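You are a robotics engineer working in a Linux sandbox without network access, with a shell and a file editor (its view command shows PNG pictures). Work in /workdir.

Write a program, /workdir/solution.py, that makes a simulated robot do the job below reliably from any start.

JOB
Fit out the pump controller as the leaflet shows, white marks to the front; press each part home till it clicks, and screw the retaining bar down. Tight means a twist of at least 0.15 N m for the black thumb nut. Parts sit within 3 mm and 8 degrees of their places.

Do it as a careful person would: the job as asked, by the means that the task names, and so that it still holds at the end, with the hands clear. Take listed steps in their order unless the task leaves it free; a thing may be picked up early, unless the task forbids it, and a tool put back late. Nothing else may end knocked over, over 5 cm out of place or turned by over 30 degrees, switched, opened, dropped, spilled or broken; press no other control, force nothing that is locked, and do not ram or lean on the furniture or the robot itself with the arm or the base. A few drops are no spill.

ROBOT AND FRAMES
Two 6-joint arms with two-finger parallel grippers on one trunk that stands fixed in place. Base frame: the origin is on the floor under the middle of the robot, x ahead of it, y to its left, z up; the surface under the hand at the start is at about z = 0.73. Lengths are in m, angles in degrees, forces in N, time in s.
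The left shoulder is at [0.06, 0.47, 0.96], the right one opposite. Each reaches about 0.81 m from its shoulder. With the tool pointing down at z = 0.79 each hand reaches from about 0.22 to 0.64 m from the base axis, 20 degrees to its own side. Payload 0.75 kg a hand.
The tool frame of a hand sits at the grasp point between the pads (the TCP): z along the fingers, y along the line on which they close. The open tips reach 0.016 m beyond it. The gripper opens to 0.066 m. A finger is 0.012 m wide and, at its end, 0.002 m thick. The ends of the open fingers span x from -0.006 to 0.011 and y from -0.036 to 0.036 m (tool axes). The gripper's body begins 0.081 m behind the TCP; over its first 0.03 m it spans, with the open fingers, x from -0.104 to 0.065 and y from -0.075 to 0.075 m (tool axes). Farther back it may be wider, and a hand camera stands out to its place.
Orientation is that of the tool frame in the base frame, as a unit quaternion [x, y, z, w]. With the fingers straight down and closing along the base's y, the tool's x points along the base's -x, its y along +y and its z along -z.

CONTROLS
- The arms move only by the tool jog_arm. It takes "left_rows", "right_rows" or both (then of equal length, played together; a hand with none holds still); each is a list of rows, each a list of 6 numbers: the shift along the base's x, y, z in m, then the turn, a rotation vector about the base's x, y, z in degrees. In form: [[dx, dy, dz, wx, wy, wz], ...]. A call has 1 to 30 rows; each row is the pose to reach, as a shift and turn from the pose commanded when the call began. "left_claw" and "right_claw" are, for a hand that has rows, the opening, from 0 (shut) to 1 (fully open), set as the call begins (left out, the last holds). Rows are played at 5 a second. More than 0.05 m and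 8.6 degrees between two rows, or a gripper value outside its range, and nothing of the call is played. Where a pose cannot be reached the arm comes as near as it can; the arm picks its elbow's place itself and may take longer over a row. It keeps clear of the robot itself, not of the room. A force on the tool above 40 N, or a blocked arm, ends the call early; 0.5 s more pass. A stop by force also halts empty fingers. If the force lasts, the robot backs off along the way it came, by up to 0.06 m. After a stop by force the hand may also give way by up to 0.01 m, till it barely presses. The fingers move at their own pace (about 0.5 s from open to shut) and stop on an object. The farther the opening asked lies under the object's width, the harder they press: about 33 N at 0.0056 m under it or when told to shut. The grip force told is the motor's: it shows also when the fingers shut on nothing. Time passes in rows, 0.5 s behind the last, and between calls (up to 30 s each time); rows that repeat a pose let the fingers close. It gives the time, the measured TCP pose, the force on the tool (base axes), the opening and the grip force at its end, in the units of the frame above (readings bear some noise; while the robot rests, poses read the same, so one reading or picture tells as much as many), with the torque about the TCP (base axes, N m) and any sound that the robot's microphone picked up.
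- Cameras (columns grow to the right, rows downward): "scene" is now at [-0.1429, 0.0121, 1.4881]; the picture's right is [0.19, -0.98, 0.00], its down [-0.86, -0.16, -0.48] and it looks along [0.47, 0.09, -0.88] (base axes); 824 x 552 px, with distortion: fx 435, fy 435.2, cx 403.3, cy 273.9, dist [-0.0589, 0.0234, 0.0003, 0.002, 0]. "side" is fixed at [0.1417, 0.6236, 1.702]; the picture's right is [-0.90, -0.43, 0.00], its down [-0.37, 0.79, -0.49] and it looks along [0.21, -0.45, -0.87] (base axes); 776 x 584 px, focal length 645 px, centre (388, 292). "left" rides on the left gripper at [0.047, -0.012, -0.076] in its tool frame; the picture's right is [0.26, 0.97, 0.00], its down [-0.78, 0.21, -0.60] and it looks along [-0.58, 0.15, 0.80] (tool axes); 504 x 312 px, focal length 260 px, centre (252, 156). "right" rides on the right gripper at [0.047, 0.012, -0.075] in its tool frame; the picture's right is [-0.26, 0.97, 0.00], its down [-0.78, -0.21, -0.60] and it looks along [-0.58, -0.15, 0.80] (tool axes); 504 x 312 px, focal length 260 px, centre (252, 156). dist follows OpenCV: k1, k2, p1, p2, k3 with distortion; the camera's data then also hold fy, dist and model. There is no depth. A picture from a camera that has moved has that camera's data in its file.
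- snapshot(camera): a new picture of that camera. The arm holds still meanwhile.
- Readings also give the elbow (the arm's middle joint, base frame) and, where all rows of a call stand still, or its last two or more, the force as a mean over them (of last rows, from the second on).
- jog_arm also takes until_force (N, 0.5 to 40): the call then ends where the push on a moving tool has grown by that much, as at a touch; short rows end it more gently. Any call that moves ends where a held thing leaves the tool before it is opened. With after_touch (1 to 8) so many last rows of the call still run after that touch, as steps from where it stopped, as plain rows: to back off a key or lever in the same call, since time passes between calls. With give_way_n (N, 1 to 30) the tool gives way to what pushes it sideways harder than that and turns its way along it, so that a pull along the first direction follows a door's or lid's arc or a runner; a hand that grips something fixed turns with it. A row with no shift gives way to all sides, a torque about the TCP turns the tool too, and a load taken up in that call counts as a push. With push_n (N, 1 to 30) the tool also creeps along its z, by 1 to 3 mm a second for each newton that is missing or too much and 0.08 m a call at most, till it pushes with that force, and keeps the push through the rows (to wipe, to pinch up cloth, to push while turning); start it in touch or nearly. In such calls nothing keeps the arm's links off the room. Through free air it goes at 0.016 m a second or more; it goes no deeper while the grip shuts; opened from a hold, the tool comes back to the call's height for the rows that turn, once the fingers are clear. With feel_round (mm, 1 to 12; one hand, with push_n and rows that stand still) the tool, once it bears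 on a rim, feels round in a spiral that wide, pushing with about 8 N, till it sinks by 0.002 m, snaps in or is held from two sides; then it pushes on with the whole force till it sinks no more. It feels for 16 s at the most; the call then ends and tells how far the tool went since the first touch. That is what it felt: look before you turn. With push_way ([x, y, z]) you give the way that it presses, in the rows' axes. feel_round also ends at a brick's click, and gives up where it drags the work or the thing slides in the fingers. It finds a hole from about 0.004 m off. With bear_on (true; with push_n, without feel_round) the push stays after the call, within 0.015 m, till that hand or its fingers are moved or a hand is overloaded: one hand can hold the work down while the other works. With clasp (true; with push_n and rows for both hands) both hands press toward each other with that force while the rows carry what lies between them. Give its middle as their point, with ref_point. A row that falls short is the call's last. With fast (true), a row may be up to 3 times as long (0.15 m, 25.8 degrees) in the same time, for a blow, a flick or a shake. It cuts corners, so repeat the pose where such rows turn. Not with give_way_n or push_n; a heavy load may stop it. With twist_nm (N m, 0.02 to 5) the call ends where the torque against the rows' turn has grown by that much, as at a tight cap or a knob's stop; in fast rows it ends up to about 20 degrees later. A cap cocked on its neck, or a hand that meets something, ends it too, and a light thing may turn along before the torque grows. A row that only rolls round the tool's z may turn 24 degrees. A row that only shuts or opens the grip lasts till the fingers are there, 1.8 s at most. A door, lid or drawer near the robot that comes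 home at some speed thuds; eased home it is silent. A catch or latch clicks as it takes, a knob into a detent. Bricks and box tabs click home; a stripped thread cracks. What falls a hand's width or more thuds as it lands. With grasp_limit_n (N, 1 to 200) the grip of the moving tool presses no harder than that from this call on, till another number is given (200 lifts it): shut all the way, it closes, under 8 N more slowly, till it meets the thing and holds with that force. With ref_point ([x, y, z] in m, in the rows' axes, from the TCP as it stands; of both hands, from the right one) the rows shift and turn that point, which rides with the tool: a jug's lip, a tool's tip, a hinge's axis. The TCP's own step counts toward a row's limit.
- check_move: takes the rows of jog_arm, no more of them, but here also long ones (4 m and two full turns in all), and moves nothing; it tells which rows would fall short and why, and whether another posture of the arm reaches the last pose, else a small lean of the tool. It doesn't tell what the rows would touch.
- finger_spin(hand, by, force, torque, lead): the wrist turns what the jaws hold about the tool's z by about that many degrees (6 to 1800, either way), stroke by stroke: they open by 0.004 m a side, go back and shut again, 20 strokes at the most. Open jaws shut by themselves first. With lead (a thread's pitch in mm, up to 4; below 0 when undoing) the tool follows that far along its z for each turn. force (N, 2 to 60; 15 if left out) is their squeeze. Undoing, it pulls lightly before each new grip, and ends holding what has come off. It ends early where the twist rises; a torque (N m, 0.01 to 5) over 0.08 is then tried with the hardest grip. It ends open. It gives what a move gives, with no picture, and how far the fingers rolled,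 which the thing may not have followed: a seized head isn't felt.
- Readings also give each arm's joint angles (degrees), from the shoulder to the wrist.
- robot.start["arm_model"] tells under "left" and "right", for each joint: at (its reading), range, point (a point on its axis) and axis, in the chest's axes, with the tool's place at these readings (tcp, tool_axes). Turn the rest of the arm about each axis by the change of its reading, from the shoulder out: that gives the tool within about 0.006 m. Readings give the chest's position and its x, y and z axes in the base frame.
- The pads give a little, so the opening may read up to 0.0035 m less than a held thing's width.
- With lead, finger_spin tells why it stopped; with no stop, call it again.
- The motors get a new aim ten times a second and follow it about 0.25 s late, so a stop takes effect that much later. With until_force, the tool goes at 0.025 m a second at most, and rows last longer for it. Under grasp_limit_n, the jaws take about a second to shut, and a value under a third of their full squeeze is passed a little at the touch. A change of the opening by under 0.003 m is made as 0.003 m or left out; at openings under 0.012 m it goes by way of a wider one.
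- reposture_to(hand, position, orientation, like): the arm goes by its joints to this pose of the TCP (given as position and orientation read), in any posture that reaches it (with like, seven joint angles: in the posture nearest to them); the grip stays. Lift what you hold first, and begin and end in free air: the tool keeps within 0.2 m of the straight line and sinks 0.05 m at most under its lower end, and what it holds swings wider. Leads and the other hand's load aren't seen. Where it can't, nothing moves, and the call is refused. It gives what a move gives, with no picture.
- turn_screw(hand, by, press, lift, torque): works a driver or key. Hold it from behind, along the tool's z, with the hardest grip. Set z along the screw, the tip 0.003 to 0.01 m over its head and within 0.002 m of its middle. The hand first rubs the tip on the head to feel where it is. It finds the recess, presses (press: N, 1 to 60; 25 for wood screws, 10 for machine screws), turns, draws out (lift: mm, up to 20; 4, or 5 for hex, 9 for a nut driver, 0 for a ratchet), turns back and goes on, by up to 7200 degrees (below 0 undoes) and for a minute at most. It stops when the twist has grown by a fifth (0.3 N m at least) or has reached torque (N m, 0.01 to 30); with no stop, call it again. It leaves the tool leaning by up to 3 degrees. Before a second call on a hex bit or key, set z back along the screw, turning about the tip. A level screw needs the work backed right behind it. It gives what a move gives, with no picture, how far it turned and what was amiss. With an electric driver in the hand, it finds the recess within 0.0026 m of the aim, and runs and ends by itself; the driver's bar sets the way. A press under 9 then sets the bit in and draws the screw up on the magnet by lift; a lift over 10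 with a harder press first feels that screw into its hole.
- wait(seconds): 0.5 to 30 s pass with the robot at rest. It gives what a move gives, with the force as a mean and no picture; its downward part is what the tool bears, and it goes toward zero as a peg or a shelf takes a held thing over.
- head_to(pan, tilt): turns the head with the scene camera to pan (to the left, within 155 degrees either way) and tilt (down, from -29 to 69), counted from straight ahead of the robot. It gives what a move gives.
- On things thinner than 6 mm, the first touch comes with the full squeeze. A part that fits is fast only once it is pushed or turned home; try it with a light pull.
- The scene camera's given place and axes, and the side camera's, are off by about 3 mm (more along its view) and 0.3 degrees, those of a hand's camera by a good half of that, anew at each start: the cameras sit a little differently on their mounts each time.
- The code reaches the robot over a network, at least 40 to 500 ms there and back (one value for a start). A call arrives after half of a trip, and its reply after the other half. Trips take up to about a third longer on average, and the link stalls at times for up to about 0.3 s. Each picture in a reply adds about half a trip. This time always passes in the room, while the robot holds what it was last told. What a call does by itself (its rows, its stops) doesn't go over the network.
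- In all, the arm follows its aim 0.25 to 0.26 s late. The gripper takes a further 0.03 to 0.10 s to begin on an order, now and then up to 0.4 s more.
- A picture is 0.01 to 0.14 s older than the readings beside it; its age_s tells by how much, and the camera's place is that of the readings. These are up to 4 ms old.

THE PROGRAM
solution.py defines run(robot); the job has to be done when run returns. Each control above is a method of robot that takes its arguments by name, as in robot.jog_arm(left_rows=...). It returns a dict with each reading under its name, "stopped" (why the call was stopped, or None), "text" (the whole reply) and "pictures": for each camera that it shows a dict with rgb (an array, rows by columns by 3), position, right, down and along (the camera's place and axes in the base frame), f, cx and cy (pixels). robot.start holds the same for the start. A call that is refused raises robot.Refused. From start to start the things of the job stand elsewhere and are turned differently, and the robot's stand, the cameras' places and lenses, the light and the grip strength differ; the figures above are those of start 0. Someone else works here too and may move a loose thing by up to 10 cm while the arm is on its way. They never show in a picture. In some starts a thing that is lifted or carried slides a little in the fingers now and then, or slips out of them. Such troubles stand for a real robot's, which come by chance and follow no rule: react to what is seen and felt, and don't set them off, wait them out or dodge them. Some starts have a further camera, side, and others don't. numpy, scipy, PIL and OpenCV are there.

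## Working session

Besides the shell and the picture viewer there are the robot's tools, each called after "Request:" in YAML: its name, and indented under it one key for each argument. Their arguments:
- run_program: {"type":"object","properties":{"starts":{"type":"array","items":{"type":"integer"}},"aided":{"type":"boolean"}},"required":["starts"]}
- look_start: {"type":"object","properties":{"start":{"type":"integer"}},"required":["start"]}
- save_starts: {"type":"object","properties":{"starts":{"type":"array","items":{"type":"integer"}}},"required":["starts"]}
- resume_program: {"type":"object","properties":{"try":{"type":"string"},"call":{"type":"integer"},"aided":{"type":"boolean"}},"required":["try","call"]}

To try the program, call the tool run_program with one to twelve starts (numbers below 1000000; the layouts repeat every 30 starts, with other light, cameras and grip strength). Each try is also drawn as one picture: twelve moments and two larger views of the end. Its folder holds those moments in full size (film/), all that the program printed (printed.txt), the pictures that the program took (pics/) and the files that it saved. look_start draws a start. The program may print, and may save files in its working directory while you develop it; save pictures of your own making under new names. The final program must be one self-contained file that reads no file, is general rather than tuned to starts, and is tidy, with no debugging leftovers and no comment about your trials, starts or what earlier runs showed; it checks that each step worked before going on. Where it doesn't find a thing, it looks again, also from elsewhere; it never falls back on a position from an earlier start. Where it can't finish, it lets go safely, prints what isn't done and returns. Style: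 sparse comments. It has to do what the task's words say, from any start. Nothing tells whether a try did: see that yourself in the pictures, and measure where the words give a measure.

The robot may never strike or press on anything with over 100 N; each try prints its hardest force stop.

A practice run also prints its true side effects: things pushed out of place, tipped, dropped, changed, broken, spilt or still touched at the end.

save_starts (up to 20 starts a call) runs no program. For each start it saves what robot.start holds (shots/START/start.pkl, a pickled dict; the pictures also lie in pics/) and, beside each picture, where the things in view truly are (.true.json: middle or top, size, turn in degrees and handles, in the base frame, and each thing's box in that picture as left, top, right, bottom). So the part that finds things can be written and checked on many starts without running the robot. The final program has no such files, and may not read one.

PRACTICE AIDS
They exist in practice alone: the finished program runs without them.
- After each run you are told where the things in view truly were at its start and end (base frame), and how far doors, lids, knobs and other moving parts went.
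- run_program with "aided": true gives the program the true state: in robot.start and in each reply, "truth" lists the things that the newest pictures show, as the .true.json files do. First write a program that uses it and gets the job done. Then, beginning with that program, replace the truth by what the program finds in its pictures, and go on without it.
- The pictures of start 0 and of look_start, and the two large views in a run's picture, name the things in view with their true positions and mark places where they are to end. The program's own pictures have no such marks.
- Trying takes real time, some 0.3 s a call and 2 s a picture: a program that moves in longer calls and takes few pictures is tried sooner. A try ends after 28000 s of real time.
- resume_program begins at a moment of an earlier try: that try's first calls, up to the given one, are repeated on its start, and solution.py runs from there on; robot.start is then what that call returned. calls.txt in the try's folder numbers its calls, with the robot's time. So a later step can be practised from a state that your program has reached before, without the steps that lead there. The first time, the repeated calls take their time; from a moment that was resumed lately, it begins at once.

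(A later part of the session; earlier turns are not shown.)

```bash
cd /workdir && cat src/arm.py src/parts.py
```

```text
def finger_model(gap):
    blade = [(x, y, 15.15) for x in (-1.07, 8.74) for y in (-.19, 1.54)] + [(25, 4.1, -42), (20.7, 25, -42), (-25.9, 6.54, -55), (-25.9, 20, -55)]
    root = [(x, y, z) for x, z in disc(24.6, -46.8, 5, 8) for y in (6.1, 25.3)] + [(x, y, -78) for x in (17.5, -10) for y in (4.5, 22.5)]
    return Model([Solid([(x, side * (gap / MM / 2 + y), z) for x, y, z in corners], BLACK, weight)
                  for side in (-1, 1) for corners, weight in ((blade, 1), (root, 0))])


class FingerOutline(Outline):
    """The fingers are darker than whatever lies behind them."""

    def __init__(self, pic, things):
        super().__init__(pic, things)
        self.step[:] = np.where(np.isfinite(trace(things, pic.rays(self.px + self.across))[0]), -80, 80)[:, None]
        self.weights = self.weights * ~self.crease


OPEN = .066
FINGER = Model(finger_model(0).solids[2:]).skin(7)
FINGER = np.vstack([FINGER[FINGER[:, 2] < .008], np.c_[tuple(grid([-2, 2, 6, 10], [0, 2.5], [9, 13, 16]))] * MM])
PALM_BOXES = [box(-22, 22, -75, 75, -105, -81, BLACK), box(-104, -22, -23, 23, -132, -94, BLACK), box(22, 65, -22, 22, -100, -72, BLACK)]
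PALM = Model(PALM_BOXES).skin(16)
EDGES = [np.vstack([model.corners, model.points]) for model in (Model(finger_model(0).solids[2:3], 9), Model(PALM_BOXES, 30))]


def hand_points(gap, finger=FINGER, palm=PALM):
    finger = finger + Y * gap / 2
    return np.vstack([finger, finger * [1, -1, 1], palm])


class Room:
    """Things to keep clear of, as (model, pose) pairs."""

    def __init__(self, things):
        self.things = things

    def clearance(self, points, within=.02):
        """The least distance of each set of points from the things."""
        least = np.full(points.shape[:-2], within)
        low, high = points.reshape(-1, 3).min(0) - within, points.reshape(-1, 3).max(0) + within
        for model, T in self.things:
            corners = apply(T, model.corners)
            if np.all(corners.min(0) < high) and np.all(corners.max(0) > low):
                least = np.minimum(least, model.distance(apply(inv(T), points), within).min(-1))
        return least

    def reliefs(self):
        """Heights in cells of 1 mm, with every thing widened by 1, 5 and 40 mm."""
        top = np.full((1200, 1600), -.01, 'f4')
        for c in sorted((apply(T, s.corners * MM) for model, T in self.things for s in model.solids), key=lambda c: c[:, 2].max()):
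            cv2.fillConvexPoly(top, cv2.convexHull(np.rint(c[:, 1::-1] / MM + [800, 600]).astype('i4')), float(c[:, 2].max()))
        return [cv2.dilate(top, np.ones((2 * k + 1,) * 2)) for k in (1, 4, 40)]

    def headroom(self, points, *reliefs):
        """How far each set of points stays above some of the reliefs."""
        i, j = (np.clip(points[..., k] * 1000 + (middle + .5), 0, 2 * middle - 1).astype('i4') for k, middle in enumerate((600, 800)))
        return [(points[..., 2] - self.reliefs[k].take(i * 1600 + j)).min(-1) for k in reliefs]


class Sense:
    """Learns where an arm truly is, on the board, from pictures taken with its camera."""
    OFFSET = (np.array([2, 2, 2, 3.5, 3, 3.5]) * DEG) ** 2
    LOCAL = (np.array([.1, .15, .15, .25, .25, .25]) * DEG) ** 2
    PLAY = (np.array([.03, .04, .04, .08, .08, .08]) * DEG) ** 2
    STAND, MOUNT = doubt(4, [.1, .1, .3]), doubt(.4, .2)

    def __init__(self, hand, base, mount):
        self.hand, self.told_base, self.told_mount = hand, base, mount
        self.base, self.mount = base, mount
        self.seen, self.pulls, self.stand_error, self.mount_error = [], np.zeros((0, 6)), np.zeros(6), np.zeros(6)

    def likeness(self, q):
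        """The covariance of each joint's error at q with that at the postures seen."""
        known = np.reshape([s[0] for s in self.seen], (-1, 6))
        apart = norm((q[..., None, :] - known) / (np.array([25, 20, 25, 40, 30, 70]) * DEG))[..., None]
        return self.OFFSET + self.LOCAL * (1 + 1.7 * apart) * np.exp(-1.7 * apart)

    def error(self, q):
        return (self.likeness(q) * self.pulls).sum(-2) if len(self.pulls) else np.zeros(q.shape)

    def tool(self, q):
        return self.base @ chain(self.hand, q + self.error(q))[2]

    def joints(self, T):
        true = solve(self.hand, inv(self.base) @ T, 12)
        return true - self.error(true - self.pulls.sum(0) * self.OFFSET)

    def rates(self, q):
        points, axes, T = chain(self.hand, q + self.error(q))
        return adjoint(self.base) @ np.vstack([np.cross(points, axes).T, axes.T]), adjoint(self.base @ T @ self.mount)

    def kinship(self, S, A, likeness):
        return (np.einsum('aj,nj,nbj->anb', S, likeness, self.S) + np.einsum('aj,nbj->anb', A @ self.MOUNT, self.A) + self.STAND[:, None]).reshape(6, -1)

    def spread(self, q):
        """The covariance of the camera's pose, as a twist in the board's axes."""
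        S, A = self.rates(q)
        spread = S * (self.OFFSET + self.LOCAL + self.PLAY) @ S.T + A @ self.MOUNT @ A.T + self.STAND
        if self.seen:
            k = self.kinship(S, A, self.likeness(q))
            spread = spread - k @ np.linalg.solve(self.gram, k.T)
        return (spread + spread.T) / 2

    def learn(self, q, camera, noise):
        self.pulls = np.vstack([self.pulls, np.zeros(6)])
        self.seen.append((q, camera, noise))
        if len(self.seen) > 70:
            oldest = int(np.argmin([min(norm(a[0] - b[0]) for b in self.seen[i + 1:]) for i, a in enumerate(self.seen[:-1])]))
            self.pulls[-1] = self.pulls[oldest]
            self.pulls = np.delete(self.pulls, oldest, 0)
            del self.seen[oldest]
        for _ in range(3 if len(self.seen) < 5 else 1):
            self.S, self.A = map(np.array, zip(*(self.rates(s[0]) for s in self.seen)))
            self.gram, misses = np.vstack([self.kinship(S, A, self.likeness(s[0])) for S, A, s in zip(self.S, self.A, self.seen)]), []
            for i, ((at, place, noise), S, A) in enumerate(zip(self.seen, self.S, self.A)):
                self.gram[6 * i:6 * i + 6, 6 * i:6 * i + 6] += noise + S * self.PLAY @ S.T
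                misses.append(unscrew(place @ inv(self.tool(at) @ self.mount)) + S @ self.error(at) + A @ self.mount_error + self.stand_error)
            pulls = np.linalg.solve(self.gram, np.ravel(misses)).reshape(-1, 6)
            self.pulls = np.einsum('naj,na->nj', self.S, pulls)
            self.stand_error, self.mount_error = self.STAND @ pulls.sum(0), self.MOUNT @ np.einsum('naj,na->j', self.A, pulls)
            self.base, self.mount = screw(self.stand_error) @ self.told_base, self.told_mount @ screw(self.mount_error)


class Arm:
    """Moves one arm to true poses on the board, making up for the sag and the friction of its joints."""
    SAG, FRICTION, DRAG = np.array([[0, 2.29, 1.73, 7.9, 4.8, 0], [.07, .04, .39, .1, .15, .13], [0, 1.55, 0, 2.8, 0, 0]]) * DEG
    STIFFNESS = np.array([1.8, 4.8, 5, .7, 2, .15]) / DEG
    LAG_DOUBT = np.array([[.03, .12, .15, .08, .1, .05], [.04, .12, .1, .05, .06, .05]]).T[..., None] ** 2 * np.eye(2)

    def __init__(self, robot, hand):
        self.robot, self.hand = robot, hand
        self.clicks = 0
        self.read(robot.start)
        self.lag, self.lag_spread = np.zeros((6, 2)), self.LAG_DOUBT.copy()
        self.aim = self.aim_for(self.q, 0)
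        self.thing, self.hold, self.grasp, self.width = None, None, None, 0
        pic = Picture(robot.start['pictures'][hand])
        self.told_mount = inv(chain(hand, self.q)[2]) @ pic.told
        fit = Fit(pic, [(finger_model(self.gap), inv(self.told_mount))], doubt(1.5, .1), spans=(12, 8, 5, 3, 2), edges_of=FingerOutline)
        self.sense = Sense(hand, pose(), inv(fit.pose))

    def read(self, reply):
        self.reply, told = reply, {key[len(self.hand) + 1:]: value for key, value in reply.items() if key.startswith(self.hand)}
        self.gap, self.grip, self.force, self.torque = told['finger_gap'], told['grip_force'], np.array(told['force']), np.array(told['ft_torque'])
        self.clicks += any(line.startswith('heard') and ('snap' in line or 'click' in line) for line in reply.get('text', '').splitlines())
        q = np.delete(told['joint angles'], 2) * DEG * SIGN[self.hand]
        T, read = chain(self.hand, q)[2], pose(told['position'], Rotation.from_quat(told['orientation']).as_matrix())
        weights = 1 / np.r_[[.1 * MM] * 3, [.07 * DEG] * 3, [.04 * DEG] * 6]
        miss = np.r_[(read - T)[:3, 3], turn_between(T, read), np.zeros(6)]
        self.q = q + np.linalg.lstsq(np.vstack([jacobian(self.hand, q), np.eye(6)]) * weights[:, None], miss * weights, rcond=None)[0]

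    @property
    def tool(self):
        return self.sense.tool(self.q)

    @property
    def twist(self):
        """The torque about the vertical that the last joint works against."""
        axis = chain(self.hand, self.q)[2][:3, 2]
        return self.torque @ axis / axis[2]

    @property
    def load(self):
        return apply(self.grasp, self.thing.kind.skin) if self.thing else ()

    def slack(self, T):
        """How far (degrees) the joints stay inside their ranges at these poses."""
        true = solve(self.hand, inv(self.sense.base) @ T)
        q = true - self.sense.pulls.sum(0) * self.sense.OFFSET
        return np.minimum(np.minimum(q - LOWEST, HIGHEST - q).min(-1), true[..., 2] - LOWEST[2]) / DEG

    def clearance(self, T, room, gap=None, load=(), within=.02):
        """The least distance of hand, forearm and load from the room at these tool poses."""
        points = np.vstack([hand_points(self.gap if gap is None else gap), np.reshape(load, (-1, 3))])
        joints = apply(self.sense.base, chain(self.hand, solve(self.hand, inv(self.sense.base) @ T))[0])
        forearm = joints[..., 3:4, :] + np.linspace(0, 1, 7)[:, None] * (joints[..., 2:3, :] - joints[..., 3:4, :])
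        links = np.concatenate([apply(T, np.outer([-.13, -.165], Z)), forearm], -2)
        return np.minimum(room.clearance(apply(T, points), within), room.clearance(links, within + .042) - .042)

    def play(self, aims, claw=None, **options):
        """Sends joint aims as rows; tells why the arm stopped, if it did."""
        if claw is not None:
            options[self.hand + '_claw'] = float(np.clip(claw / OPEN, 0, 1))
        way = np.array([self.aim] + list(aims))
        shift, angle = gap_between(chain(self.hand, way[:-1])[2], chain(self.hand, way[1:])[2])
        aims = np.vstack([np.linspace(a, b, int(parts) + 2)[1:] for a, b, parts in zip(way, way[1:], np.maximum(shift / 46, angle / 8.1))])
        for first in range(0, len(aims), 30):
            some = aims[first:first + 30]
            A, T = chain(self.hand, self.aim)[2], chain(self.hand, some)[2]
            rows = np.c_[(T - A)[:, :3, 3], turn_between(A, T) / DEG].round(6).tolist()
            self.read(self.robot.jog_arm(**{self.hand + '_rows': rows}, **options))
            self.aim = self.q.copy() if self.reply['stopped'] else some[-1]
            self.mind_load()
            if self.reply['stopped']:
                return self.reply['stopped']
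            if 'out of reach' in self.reply['text']:
                with contextlib.suppress(self.robot.Refused):
                    self.reposture(self.aim_for(self.q, 0))
                return 'out of reach'

    def spaced(self, way, step, turn):
        """Postures along a way of postures, no farther apart than step (mm) and turn (degrees)."""
        share = np.linspace(0, len(way) - 1, 30 * len(way))
        fine = np.stack([np.interp(share, np.arange(len(way)), joint) for joint in np.transpose(way)], -1)
        T = chain(self.hand, fine)[2]
        shift, angle = gap_between(T[:-1], T[1:])
        length = np.r_[0, np.cumsum(np.maximum(np.maximum(shift / step, angle / turn), np.abs(np.diff(fine, axis=0)).max(1) / DEG / turn / 1.3))]
        return np.stack([np.interp(np.linspace(0, length[-1], int(length[-1]) + 2), length, joint) for joint in fine.T], -1)

    def aim_for(self, q, sides):
        """The aim that brings each joint to q when it comes there upward (1) or downward (-1)."""
        points, axes, T = chain(self.hand, q)
        lever = np.cross(axes, .3 * T[:3, 3] + .7 * points[3] - points)[:, 2]
        return q + self.SAG * lever + self.lag[:, 0] + sides * (self.FRICTION + self.DRAG * np.abs(lever) + self.lag[:, 1])

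    def learn_lag(self, sides, gone, noise):
        self.lag_spread += (self.LAG_DOUBT - self.lag_spread) * min(.03 + gone, .6)
        miss = self.aim - self.aim_for(self.q, sides)
        if np.abs(miss).max() < .8 * DEG:
            h = np.c_[np.ones(6), sides] * np.abs(sides)[:, None]
            gain = np.einsum('jab,jb->ja', self.lag_spread, h)
            gain /= (gain * h).sum(1, keepdims=True) + noise ** 2
            limit = 3 * DEG * np.sqrt(self.LAG_DOUBT.sum(-1))
            self.lag = np.clip(self.lag + gain * miss[:, None], -limit, limit)
            self.lag_spread -= np.einsum('ja,jb,jbc->jac', gain, h, self.lag_spread)

    def follow(self, way, step=35, turn=7, rest=1, **options):
        """Goes along a way of postures."""
        way = self.spaced([self.q] + list(way), step, turn)
        aims, gone = [], np.zeros(6)
        for change, q in zip(np.diff(way, axis=0), way[1:]):
            gone = np.where(change * gone > 0, gone, 0) + change
            aims.append(self.aim_for(q, np.sign(gone) * (np.abs(gone) > .04 * DEG)))
        stopped = self.play(aims + aims[-1:] * rest, **options)
        if not stopped:
            self.learn_lag(np.sign(gone) * (np.abs(gone) > .3 * DEG), norm(way[-1] - way[0]), .2)
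        return stopped

    def reposture(self, aim):
        """Goes to a joint aim in free air, more exactly than by rows."""
        T = chain(self.hand, aim)[2]
        self.read(self.robot.reposture_to(hand=self.hand, position=T[:3, 3].tolist(), orientation=Rotation.from_matrix(T[:3, :3]).as_quat().tolist(),
                                          like=np.insert(aim * SIGN[self.hand] / DEG, 2, 0).tolist()))
        self.aim = aim
        self.mind_load()

    def mind_load(self):
        thing = self.thing
        if thing and (self.gap < self.width - 7 * MM or 'left the tool' in (self.reply['stopped'] or '')):
            self.thing, thing.last_seen = None, apply(self.tool @ self.grasp, thing.kind.centre) * [1, 1, 0]
            raise Lost()

    def settle(self, T, within=1., tries=4, points=np.zeros((1, 3))):
        """Corrects the pose in free air until some points of the tool are off by less than `within` mm; height counts less."""
        for left in range(tries, -1, -1):
            off = norm((apply(self.tool, points) - apply(T, points)) * [1, 1, .4]).max() / MM
            if not left or (off < within and gap_between(self.tool, T)[1] < .25 + .3 * within):
                return off
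            goal = self.sense.joints(T)
            sides = np.sign(goal - self.q) * (np.abs(goal - self.q) > .025 * DEG)
            try:
                self.reposture(self.aim_for(goal, sides))
                self.learn_lag(sides, 0, .06)
            except self.robot.Refused:
                self.follow([goal], step=8, turn=3)

    def glide(self, T, step=8, turn=4, **options):
        """Moves the tool in a straight line."""
        shift, angle = gap_between(self.tool, T)
        return self.follow(self.sense.joints(between(self.tool, T, np.linspace(0, 1, int(shift / 10 + angle / 5) + 2)[1:])), step, turn, **options)

    def bear(self, T, force, point):
        """Makes for a pose and presses straight down there with a point of the tool."""
        wanted = np.r_[Z, np.cross(self.tool[:3, :3] @ point, Z)] * force
        strain = jacobian(self.hand, self.q).T @ (np.r_[self.force, self.torque] - wanted) / self.STIFFNESS
        aim = self.aim + self.sense.joints(T) - self.q + strain
        return self.play(list(self.spaced([self.aim, aim], 5, 2)[1:]) + [aim] * 2)

    def feel(self, reach, force):
        """Feels round for an opening under the held thing."""
        self.play([self.aim] * 3, push_n=force, push_way=[0, 0, -1], feel_round=reach)
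        self.take_aim()

    def take_aim(self):
        """Reckons the aim from the strain on the joints, after the robot has moved it by itself."""
        self.aim = self.aim_for(self.q, 0) - jacobian(self.hand, self.q).T @ np.r_[self.force, self.torque] / self.STIFFNESS

    def route(self, T, room, gap):
        """A way of postures to T that keeps clear of the room."""
        ends = np.array([self.q, self.sense.joints(T)])
        poses = self.sense.tool(ends)
        room_at_ends = self.clearance(poses, room, gap, self.load)

        def passable(way, margin):
            at = self.sense.tool(self.spaced(way, 12, 4))
            gone = np.array([gap_between(at, end)[0] for end in poses]) * MM
            needed = np.minimum((room_at_ends[:, None] - 1.5 * MM + 10 * margin * gone).min(0), margin)
            return np.all(self.clearance(at, room, gap, self.load) >= needed) and self.slack(at).min() > min(self.slack(poses).min(), 0) - 3

        def raised(q, height):
            T = shifted(self.sense.tool(q), Z * height)
            return self.sense.joints(T) if self.slack(T) > 0 else q - np.array([0, 2.5, -1, 0, 1.5, 0]) * height

        ways = [[ends[0], raised(ends[0], a), raised(ends[1], b), ends[1]] for a, b in sorted(zip(*grid(*[[0, .03, .07, .12, .18]] * 2)), key=sum)]
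        for _ in range(100):
            lifted = [self.sense.joints(shifted(T, rng.uniform(0, .1) * Z - rng.uniform(0, .05) * T[:3, 2])) for T in poses]
            via = np.clip(raised(ends.mean(0), .1) + rng.normal(size=6) * np.array([15, 15, 15, 20, 20, 30]) * DEG, LOWEST, HIGHEST)
            ways.append([ends[0], lifted[0], via, lifted[1], ends[1]])
        for margin, way in itertools.product((.015, .006), ways if room_at_ends[1] > 0 else []):
            if passable(way, margin):
                return way[1:]
        raise Trouble('no free way for the %s arm' % self.hand)

    def travel(self, T, room, gap=None):
        if self.follow(self.route(T, room, gap), claw=gap):
            raise Trouble('the %s arm was stopped on its way' % self.hand)

    def claw(self, gap, **options):
        self.play([self.aim], claw=gap, **options)

    def snap(self):
        """A picture with the camera's pose on the board, as far as it is known; the fingers are masked."""
        pic = Picture(self.robot.snapshot(camera=self.hand)['pictures'][self.hand])
        self.q = solve(self.hand, pic.told @ inv(self.told_mount))
        pic.hidden = pic.cover(finger_model(self.gap), inv(self.sense.mount), 4)
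        pic.place, pic.spread = self.tool @ self.sense.mount, self.sense.spread(self.q)
        return pic


PAD_X, TIP = 3.8 * MM, 15.15 * MM
UPRIGHT, ON_FRONT, ON_BACK, ON_LEFT, ON_RIGHT, ON_TOP = np.eye(3), rot(Y, -90), rot(Y, 90), rot(X, -90), rot(X, 90), rot(X, 180)


class Kind:
    """A part's shape in its seated axes, the faces it may rest on with their oddness, and the ways to grip it."""

    def __init__(self, solids, centre, faces, grips, depths, yaws=np.arange(0, 360, 15), lift=.03, spare=.011, seat_tilt=22, likenesses=(0,), leans=(0,),
                 entry=.0083, drop=0, racked=False, tips=((0, 0, -8.3),), flips=(X, Y, Z)):
        self.model, self.centre, self.faces, self.yaws = Model(solids), np.array(centre) * MM, faces, yaws
        self.lift, self.spare, self.seat_tilt = lift, spare, seat_tilt
        self.goals = np.array([pose(R=rot(Z, yaw) @ rot(Y, lean)) for yaw in likenesses for lean in leans])
        liking = np.array([3 if R is UPRIGHT else odd == 0 for R, odd in faces])
        self.liking = liking / liking.sum()
        self.skin = self.model.skin(6)
        self.top = Z * self.model.high[:, 2].max()
        self.radius = norm(self.skin - self.centre).max()
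        self.flips = [pose(self.centre + .002 * Z, rot(axis, 180)) @ pose(-self.centre - .002 * Z) for axis in flips]
        self.highest = .011 if racked else entry - .001
        self.grips, self.depths, self.entry, self.drop, self.racked, self.tips = grips, depths, entry, drop, racked, np.array(tips) * MM

    def holds(self):
        """Tool poses in the part's axes, with the width gripped and a cost for each."""
        poses, widths, costs = [], [], []
        for axis, point, width, cost in self.grips:
            side, angle, depth = grid([-1, 1], np.arange(0, 360, 5), np.arange(len(self.depths)))
            y, z = np.outer(side, axis), rot(axis, angle) @ (X if axis is Z else -Z)
            T = pose(np.array(point) * MM, np.stack([np.cross(y, z), y, z], -1))
            T = T @ pose(np.outer(np.array(self.depths)[depth] * MM - TIP, Z) - PAD_X * X)
            free = self.model.distance(apply(T, hand_points((width + 4) * MM)), MM).min(-1) > 0
            poses += [T[free]]
            widths += [width * MM] * free.sum()
            costs += [cost + (depth[free] / (len(self.depths) - 1)) ** 2 * 2.5]
        return np.concatenate(poses), np.array(widths), np.concatenate(costs)

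    def aspects(self):
        """For many ways of looking at the part: the way, some points seen, their solids and their weights."""
        aspects = []
        for way in unit(rng.normal(size=(500, 3))):
            eye = self.centre + .27 * way
            rays = unit(np.cross(way, rng.uniform(-1, 1, (4000, 3))) * self.radius - .27 * way)
            depth, solid, _ = self.model.cast(eye, rays)
            hits = np.flatnonzero(solid >= 0)
            odds = np.bincount(solid[hits])[solid[hits]] ** -.5
            some = rng.choice(hits, 90, p=odds / odds.sum())
            aspects.append((way, (eye + rays[some] * depth[some, None]).astype('f4'), solid[some], np.full(90, odds.sum() / 90)))
        return [np.array(column) for column in zip(*aspects)]

    def opening(self, width):
        return min(width + self.spare, OPEN)

    def resting(self, R, place):
        """Poses turned by R with the centre over a place and the lowest point at its height."""
        corners = (self.model.corners - self.centre) @ np.swapaxes(R, -1, -2)
        return pose(place - R @ self.centre - corners[..., 2:].min(-2) * Z, R)


def plug_kind(colour):
    solids = [box(-7.7, 7.7, -15.35, 15.35, 0, 17.6, colour), prism(keyed(0, 0, 4, 9, 12.05), -8.3, 0, colour),
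              box(-8.2, -4.4, -14.7, 14.7, 11.4, 17.95, (215, 215, 215))]
    solids += [prism(disc(2.1, y, 2.5, 6), 16.6, 18, (200, 200, 200)) for y in (-11.45, -3.8, 3.8, 11.45)]
    faces = [(ON_FRONT, 0), (UPRIGHT, .02), (ON_BACK, .04), (ON_TOP, .05), (ON_LEFT, .05), (ON_RIGHT, .05)]
    return Kind(solids, (0, 0, 7.5), faces, [(Y, (0, 0, 9.5), 31, 0), (X, (0, 0, 9.5), 16, .5), (Z, (0, 0, 4.8), 26, 6)], (7, 5, 3))


def card_kind(colour):
    solids = [box(-50, 50, -.9, .9, 8, 88, (35, 80, 50)), box(-36, 20, -.9, .9, 0, 8, (150, 120, 40), weight=.5),
              box(-30, 21.8, -6.8, 6.8, 84.5, 105.8, colour), box(-30.4, -20.8, -7.4, 7.4, 92.2, 106.8, WHITE)]
    grips = [(Y, (x, 0, 96), 14, cost) for x, cost in ((-4, 0), (-13, .5), (9, .5))] + [(X, (-4.4, 0, 99), 52, 6)]
    return Kind(solids, (-1, 0, 58), [(rot(X, 86.2), 0), (rot(X, -86.2), 0)], grips, (9, 6), lift=.075, entry=.0537, racked=True,
                tips=[(-50, 0, 8), (50, 0, 8)], flips=[Z])


AMBER, STEEL = (185, 135, 60), (185, 185, 190)
RELAY = Kind([box(-10.2, 10.2, -13.75, 13.75, 5.1, 34.6, AMBER), box(-10.35, 10.35, -13.9, 13.9, 0, 5.1, BLACK),
              prism(keyed(0, 0, 6.1, 7, 10.1), -8.2, 0, METAL), box(-10.6, -5, -8, 8, 29, 35.2, WHITE, weight=.5)], (0, 0, 15),
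             [(ON_FRONT, 0), (UPRIGHT, .02), (ON_BACK, .04), (ON_TOP, .05), (ON_LEFT, .05), (ON_RIGHT, .05)],
             [(Y, (0, 0, 18), 28, 0), (X, (0, 0, 18), 21, .5), (Z, (0, 0, 13.2), 43, 6)], (8, 5.5, 3))
FINS = [box(-19.1, 28.2, y - 1, y + 1, *z, colour, weight) for y in np.linspace(-18.25, 18.25, 7)
        for z, colour, weight in (((44.5, 54.75), (140, 140, 145), .08), ((54.75, 54.85), (210, 210, 212), .25))]
SUPPLY = Kind([box(-28.75, 28.75, -19.5, 19.5, 0, 44.5, STEEL), prism(keyed(0, 0, 20, 9, 12), -8.2, 0, BLACK),
               box(-29.5, -20.9, -12.2, 12.2, 29.9, 45.2, WHITE, weight=.7)] + FINS, (0, 0, 24),
              [(ON_LEFT, 0), (UPRIGHT, .02), (ON_RIGHT, .02), (ON_FRONT, .05), (ON_BACK, .05), (ON_TOP, .05)],
              [(Y, (0, 0, 25), 40, 0), (X, (0, 0, 25), 58, 1)] + [(X, (0, y, z), 58, 5) for y in (-9, 9) for z in (13, 37)], (10, 6, 3))
BAR = Kind([box(-9, 9, -102, 102, 0, 8, (215, 215, 220))] + [prism(disc(0, y, 3.2, 8), -.05, 8.05, BLACK) for y in (-92, 92)], (0, 0, 4),
           [(UPRIGHT, 0), (ON_FRONT, .05)], [(X, (0, y, 4), 18, (y / 30) ** 2) for y in range(-96, 97, 16)], (4.5, 3), np.arange(0, 180, 5),
           spare=.005, seat_tilt=40, likenesses=(0, 180), leans=(0, -3, 3, -6, 6), entry=.02, drop=.006,
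           tips=[(0, -92, 0), (0, 92, 0)], flips=())
NUT = Kind([prism(disc(0, 0, 11.3, 20), 0, 13.7, (55, 55, 58)), prism(disc(0, 0, 2.7, 8), -.05, 13.75, (10, 10, 10))], (0, 0, 7),
           [(UPRIGHT, 0)] + [(rot(Z, a) @ ON_FRONT, .05) for a in range(0, 180, 15)],
           [(rot(Z, a) @ Y, (0, 0, 8), 23, 0) for a in range(0, 180, 15)], (5, 3), np.zeros(1), spare=.009, seat_tilt=25, entry=.012, drop=.004, tips=[(0, 0, 0)], flips=())


class Thing:
    """A part, where it belongs and what is known of where it is."""

    def __init__(self, name, kind, look, seat, stands=()):
        self.name, self.kind, self.look, self.seat, self.stands = name, kind, look, pose(np.array(seat) * MM), stands
        self.pose, self.rough, self.merit, self.votes = None, True, 0, np.zeros(1 + len(kind.flips))
        self.last_seen, self.ruled_out, self.stops, self.shunned, self.doubts = None, [], [], [], 0
        self.sure = .95 if look == 'grey' else .75  # plain grey is easily mistaken, so its fit has to be better
        self.lean, self.placed, self.caught, self.done = pose(), False, False, False

    @property
    def centre(self):
        return apply(self.pose, self.kind.centre)


def kit():
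    """The parts in the order of the leaflet."""
    rack = [pose(np.array([25, y, 0]) * MM, rot(Z, yaw)) for y in RACK_Y for yaw in (0, 180)]
    return ([Thing(name + ' plug', plug_kind(colour), name, (-55, y, RIM)) for (name, colour), y in zip(PLUGS.items(), (-75, -135))]
            + [Thing(name + ' relay', RELAY, 'amber', (x, -142, RIM)) for name, x in (('rear', 52.2), ('front', 0))]
            + [Thing('supply module', SUPPLY, 'steel', (28.1, -80, RIM))]
            + [Thing(name + ' card', card_kind(colour), 'card', (0, SLOT_Y[name], 26), rack) for name, colour in CARDS.items()]
            + [Thing('retaining bar', BAR, 'bar', (38, 64, POST_TOP), [pose([-.105, .31, .0118])])]
            + [Thing(name + ' thumb nut', NUT, 'black', (x, y, POST_TOP + 8)) for name, (x, y) in zip(('left', 'right'), POSTS)])
```

```bash
cd /workdir && cat x/dev.py x/full.py; cat stats.py; cat t13.py
```

```text
import sys, pickle, time, traceback, base64, zlib, copy
np.set_printoptions(suppress=True,linewidth=200,precision=2)
class Spy:
    def __init__(s, r): s.r=r; s.start=r.start; s.Refused=r.Refused; s.calls=[]; s.lastpic=None; s.n0=0; s.truth=r.start.get('truth')
    @property
    def n(s): return s.n0+len(s.calls)
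    def __getattr__(s, n):
        def f(**k):
            try: a=getattr(s.r,n)(**k)
            except s.r.Refused as e:
                s.calls.append((n,k,{'refused':str(e)})); log('REFUSED',n,str(e)[:150]); raise
            if n=='snapshot': s.lastpic=dict(a['pictures'][k['camera']],cam=k['camera'])
            if 'truth' in a: s.truth=a['truth']
            s.calls.append((n,k,{x:v for x,v in a.items() if x not in('pictures','truth')}))
            if a.get('stopped'): log('stopped',a['stopped'])
            return a
        return f
D=type('D',(),{})(); D.lines=[]; D.pics=[]; D.points={}; D.extra=[]
def log(*a):
    D.lines.append('%4d %4.0f '%(D.spy.n,time.time()-D.t0)+' '.join(('%.2f'%x if isinstance(x,(float,np.floating)) else str(x)) for x in a))
def tw(A,B): return np.round(unscrew(inv(A)@B)/np.r_[[MM]*3,[DEG]*3],1)
def err(A,B): return np.round(np.r_[(B-A)[:3,3]/MM,turn_between(A,B)/DEG],1)
def state(b):
    return dict(n=D.spy.n,base=b.base,frame=b.frame,frame_doubt=b.frame_doubt,busy=b.busy and b.busy.hand,
      things=[{k:v for k,v in vars(t).items() if k not in('kind','stands','shunned')} for t in b.things],
      arms={h:dict({k:v for k,v in vars(a).items() if k not in('robot','sense','thing','reply')},sense=vars(a.sense),thing=a.thing and b.things.index(a.thing)) for h,a in b.arms.items()})
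def checkpoint(b,tag):
    D.points[D.spy.n]=(tag,pickle.dumps(state(b))); log('## point',tag)
def restore(cls,spy,blob):
    s=pickle.loads(zlib.decompress(base64.b64decode(blob))); b=cls.__new__(cls); b.robot=spy; b.base=s['base']; b.things=kit(); b.arms={}; spy.n0=s['n']
    b.frame=s.get('frame',pose()); b.frame_doubt=s.get('frame_doubt',doubt([2,2,0],[0,0,.6])); 
    for t,v in zip(b.things,s['things']): vars(t).update(v)
    b.rebuild()
    for h,v in s['arms'].items():
        a=Arm.__new__(Arm); a.clicks=0; vars(a).update(v); a.robot=spy; a.sense=Sense.__new__(Sense); vars(a.sense).update(v['sense']); a.thing=None if v['thing'] is None else b.things[v['thing']]; a.reply=spy.start; b.arms[h]=a
    b.busy=b.arms.get(s['busy']); return b
def wrap(cls,name,after):
    f=getattr(cls,name)
    def g(self,*a,**k):
        r=f(self,*a,**k); after(self,r,*a,**k); return r
    setattr(cls,name,g)
def keep(b,pic,arm=None):
    d=dict(D.spy.lastpic); d['rgb']=cv2.imencode('.jpg',np.ascontiguousarray(d['rgb'][...,2::-1]),[1,96,cv2.IMWRITE_JPEG_SAMPLING_FACTOR,cv2.IMWRITE_JPEG_SAMPLING_FACTOR_444])[1]
    D.pics.append(dict(d,n=D.spy.n,place=pic.place,spread=pic.spread,cast=pic.cast,mount=arm and arm.sense.mount,gap=arm and arm.gap,tag='',show=[],poses=[t.pose for t in b.things],base=b.base,frame=b.frame,done=[t.done for t in b.things]))
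def a_look(b,pic,arm):
    keep(b,pic,arm); f=pic.fit
    if not pic.placed or f.surprise>12: log('  look p%d'%(len(D.pics)-1),pic.placed,f.score,f.length,f.surprise)
def a_confirm(b,ok,pic,t,*k):
    f=b.last_fit; D.pics[-1]['show'].append((b.things.index(t),f.on_board)); D.pics[-1]['tag']+=' conf'
    log('  confirm p%d'%(len(D.pics)-1),t.name,'ROUGH' if ok and t.rough else ok,f.score,f.colour,f.merit,np.round(apply(f.on_board,t.kind.centre)/MM,1),'up',f.on_board[2,:3].round(2))
def a_study(b,moved,arm,*k):
    f,l=b.both; D.pics[-1]['show'].append((b.things.index(arm.thing),D.pics[-1]['place']@b.last_fit.pose)); D.pics[-1]['tag']+=' study'
    log('  study p%d'%(len(D.pics)-1),'firm' if b.last_fit is f else 'LOOSE' if b.last_fit is l else 'FLIPPED',f.score,f.surprise,l.score,'moved',moved,tw(f.pose,l.pose) if b.last_fit is l else '','gap %.1f'%(arm.gap/MM),tiperr(arm) if abs(tiperr(arm)[:3]).max()<90 else '')
def a_plan(p,r):
    count,total,path,grips,it=p.report; H=len(p.holds); prev=p.thing.pose; d=[]
    for (seat,T),g in zip(path,grips):
        h=p.holds[g%H]; tl=lambda A:-1 if A is None else np.arccos(-(A@h)[2,2])/DEG
        d.append('%s w%.0f c%.1f %.0f>%.0f(%s)'%('LR'[g//H],p.widths[g%H]/MM,p.costs[g%H],tl(prev),tl(T),'seat' if seat else '%d,%d %s'%(T[0,3]/MM,T[1,3]/MM,'up' if T[2,2]>.9 else 'ly'))); prev=T
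    log('plan',p.thing.name,count,total,*d)
wrap(Bench,'look',a_look); wrap(Bench,'overview',lambda b,pic,*k:keep(b,pic)); wrap(Bench,'confirm',a_confirm); wrap(Handler,'study',a_study); wrap(Planner,'next_step',a_plan)
def said(arm): return [l for l in arm.reply['text'].split('\n') if not l.startswith(('time','left_','right_','chest','head','left j','right j','stops so'))]
def tiperr(arm):
    T=arm.tool@arm.grasp; tip=arm.thing.kind.tips.mean(0); seat=arm.thing.seat
    return np.round(np.r_[(apply(T,tip)-apply(seat,tip))/MM,turn_between(seat,T)/DEG],1)
def a_rise(b,r,pic,t):
    D.pics[-1]['show'].append((b.things.index(t),pic.place@b.last_fit.pose)); D.pics[-1]['tag']+=' rise'
    log('  rise p%d'%(len(D.pics)-1),t.name,r and r/MM,b.last_fit.score,err(t.seat,pic.place@b.last_fit.pose))
wrap(Fitter,'bear',lambda b,r,arm,force:log('  bear',force,tiperr(arm),arm.force,said(arm) or ''))
wrap(Fitter,'line_up',lambda b,r,arm,*k,**kw:log(' lined',tiperr(arm)))
wrap(Fitter,'into_socket',lambda b,r,arm,o:log(' IN',r,tiperr(arm)))
wrap(Fitter,'into_slot',lambda b,r,arm,o:log(' IN',r,tiperr(arm)))
wrap(Finisher,'onto_studs',lambda b,r,arm,o:log(' IN',r,tiperr(arm),b.height(arm)/MM))
wrap(Fitter,'push',lambda b,r,arm:log(' pushed',arm.clicks,tiperr(arm)))
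wrap(Fitter,'fetch',lambda b,r,t:checkpoint(b,'over '+t.name))
wrap(Fitter,'rise',a_rise)
wrap(Bench,'follow_frame',lambda b,r,pic:log('  frame',b.frame_fit.score,b.frame_fit.length,b.frame_fit.surprise,err(pose(),b.frame)[[0,1,5]],np.sqrt(b.frame_doubt[0,0])/MM))
wrap(Arm,'feel',lambda a,r,*k:log('  feel',tiperr(a),a.force,said(a)))
wrap(Fitter,'poke',lambda b,r,arm,*k:log('POKED',arm.clicks))
wrap(Handler,'pick',lambda b,r,arm,*k:log('picked',arm.thing is not None,arm.gap/MM,arm.grip))
wrap(Finisher,'best_stroke',lambda b,r,t:log('stroke',r[0].hand,np.arccos(-r[1][2,2])/DEG,r[2][0],r[2][-1]))
wrap(Finisher,'turn',lambda b,r,arm,nut,hold,*k,**o:'twist_nm' in o and log('  turned',o['twist_nm'],k[0][0],err(nut.seat,arm.tool@inv(hold)),arm.force,'tw',arm.twist,arm.gap/MM,arm.grip,said(arm) or ''))
wrap(Job,'place',lambda b,r,t,a:t.placed and checkpoint(b,'released'))
wrap(Job,'install',lambda b,r,t:checkpoint(b,'done '+t.name))
wrap(Handler,'grip_deeper',lambda b,r,arm:log('DEEPER',tw(pose(),arm.grasp@arm.hold)))
def a_comb(b,r,t):
    m,T=b.combed
    if T is None: return log('COMB none')
    for d in D.pics[-4:]: d['show'].append((b.things.index(t),T)); d['tag']+=' comb'
    log('COMB p%d'%(len(D.pics)-1),t.name,m,np.round(t.last_seen/MM),np.round(apply(T,t.kind.centre)/MM,1),'up',T[2,:3].round(2))
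wrap(Bench,'comb',a_comb)
wrap(Job,'back_off',lambda b,r:log('BACK OFF',sys.exc_info()[1]))
_next=Planner.next_step
def next_step(p):
    try: return _next(p)
    except Trouble: D.extra.append(('plan',state(D.b),D.b.things.index(p.thing))); raise
Planner.next_step=next_step
BLOB=None
def begin(robot,cls):
    D.spy=Spy(robot); D.t0=time.time()
    if BLOB: D.b=restore(cls,D.spy,BLOB); return D.b
    b=D.b=cls(D.spy); b.set_up(); log('set up',b.base[:3,3],[t.name for t in b.things if t.pose is None]); return b
_route=Arm.route
def route(a,T,room,gap):
    try: return _route(a,T,room,gap)
    except Trouble: log('NO ROUTE'); D.extra.append(('route',state(D.b),a.hand,T)); raise
Arm.route=route
def end():
    with contextlib.suppress(Exception): checkpoint(D.b,'end')
    open('log.txt','w').write('\n'.join(D.lines)+'\n')
    pickle.dump(dict(pics=D.pics,points=D.points,calls=D.spy.calls,n0=D.spy.n0,extra=D.extra),open('dev.pkl','wb'))
    print(D.spy.n,'calls',round(time.time()-D.t0),'s')
def run(robot):
    b=None
    try:
        b=begin(robot,Job)
        if not BLOB:
            for t in sorted(b.things,key=lambda t:t.sure):
                if not t.stands:
                    with contextlib.suppress(Trouble): b.find(t)
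            checkpoint(b,'surveyed')
        for t in b.things:
            if not t.done: b.install(t)
    except Trouble as e: log('FAILED',e)
    except Exception: log('CRASH',traceback.format_exc()[-700:].replace('\n','|'))
    try: b.clear_hands()
    except Trouble as e: log('FAILED',e)
    except Exception: log('CRASH',traceback.format_exc()[-700:].replace('\n','|'))
    end(); print('not done',[t.name for t in b.things if not t.done][:1])
import sys,re,glob,collections
for run in sorted(glob.glob(f'runs/{sys.argv[1]}_start*')):
    out=[];c=collections.Counter();t0=0
    try: L=open(run+'/log.txt').read().split('\n')
    except FileNotFoundError: continue
    for l in L:
        m=re.match(r'\s*(\d+)\s+(\d+)\s+(.*)',l)
        if not m: continue
        s=m[3]
        for k,p in (('p','picked True'),('x','picked False'),('F',r'IN (False|0)'),('f','feel'),('k','POKED'),('S','stopped.*(40 N|blocked)'),('L','stopped.*left the tool'),('B','BACK OFF [^N]'),('n','confirm.* False'),('r','confirm.*ROUGH'),('Z','FLIPPED'),('s',r'study.*moved ([3-9]|\d\d)')):
            if re.search(p,s) and (k in 'Zsnr' or re.match(p,s)): c[k]+=1
        if s.startswith(('## point done','## point end','## point surv')):
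            w=s.split()[3] if 'done' in s else s.split()[2]
            out.append(w[:4]+':'+''.join(k+(str(n) if n>1 else '') for k,n in c.items())); c.clear()
    print(run[5:],' '.join(out),m[2] if m else L[-2].split()[1])
from pv import *
R=load(sys.argv[1]); K=kit(); i=int(sys.argv[2]); near=np.array(eval(sys.argv[3]))*MM; ks=list(map(int,sys.argv[4:]))
d=R['pics'][ks[0]]
fixed=Model(BOARD.solids+solids_at(FRAME,d['frame'])+[s for t,dn in zip(K,d['done']) if dn for s in solids_at(t.kind.model,d['frame']@t.seat,.5)])
others=[(fixed,pose())]+[(K[j].kind.model,S) for j,S in enumerate(d['poses']) if S is not None and j!=i and not d['done'][j]]
pics=[getpic(R['pics'][k]) for k in ks]
for p in pics: p.fixed=fixed
kind=K[i].kind; t0=time.time(); kind.aspects; print('aspects',time.time()-t0)
W=[Witness(p,kind,others) for p in pics]; print('witness',time.time()-t0)
poses=rough_poses(W,kind,near); print('rough',time.time()-t0)
fits=[joint_fit(pics,kind,T,others) for T in poses]; print('fit',time.time()-t0)
for T,(m,S) in zip(poses,fits): print('%.1f'%sum(w.support(T[None])[0] for w in W),(apply(T,kind.centre)/MM).round(),T[2,:3].round(2),'%.2f'%m,'%.1f'%sum(w.support(S[None])[0] for w in W),(apply(S,kind.centre)/MM).round(),S[2,:3].round(2),S[0,:3].round(2))
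S=max(fits,key=lambda f:f[0])[1]
ims=[overlay(p,[seen_from(p.place,[(kind.model,S)]+others),seen_from(p.place,[(kind.model,poses[0])]+others)],sc=1,flip=False) for p in pics]
for w in W:
    g=w.gains[[min(3,len(w.gains)-1),0,min(2,len(w.gains)-1)]].transpose(1,2,0); ims.append(cv2.resize(np.clip(g*100,0,255).astype('u1'),None,fx=2,fy=2))
sheet(ims,len(pics))
```

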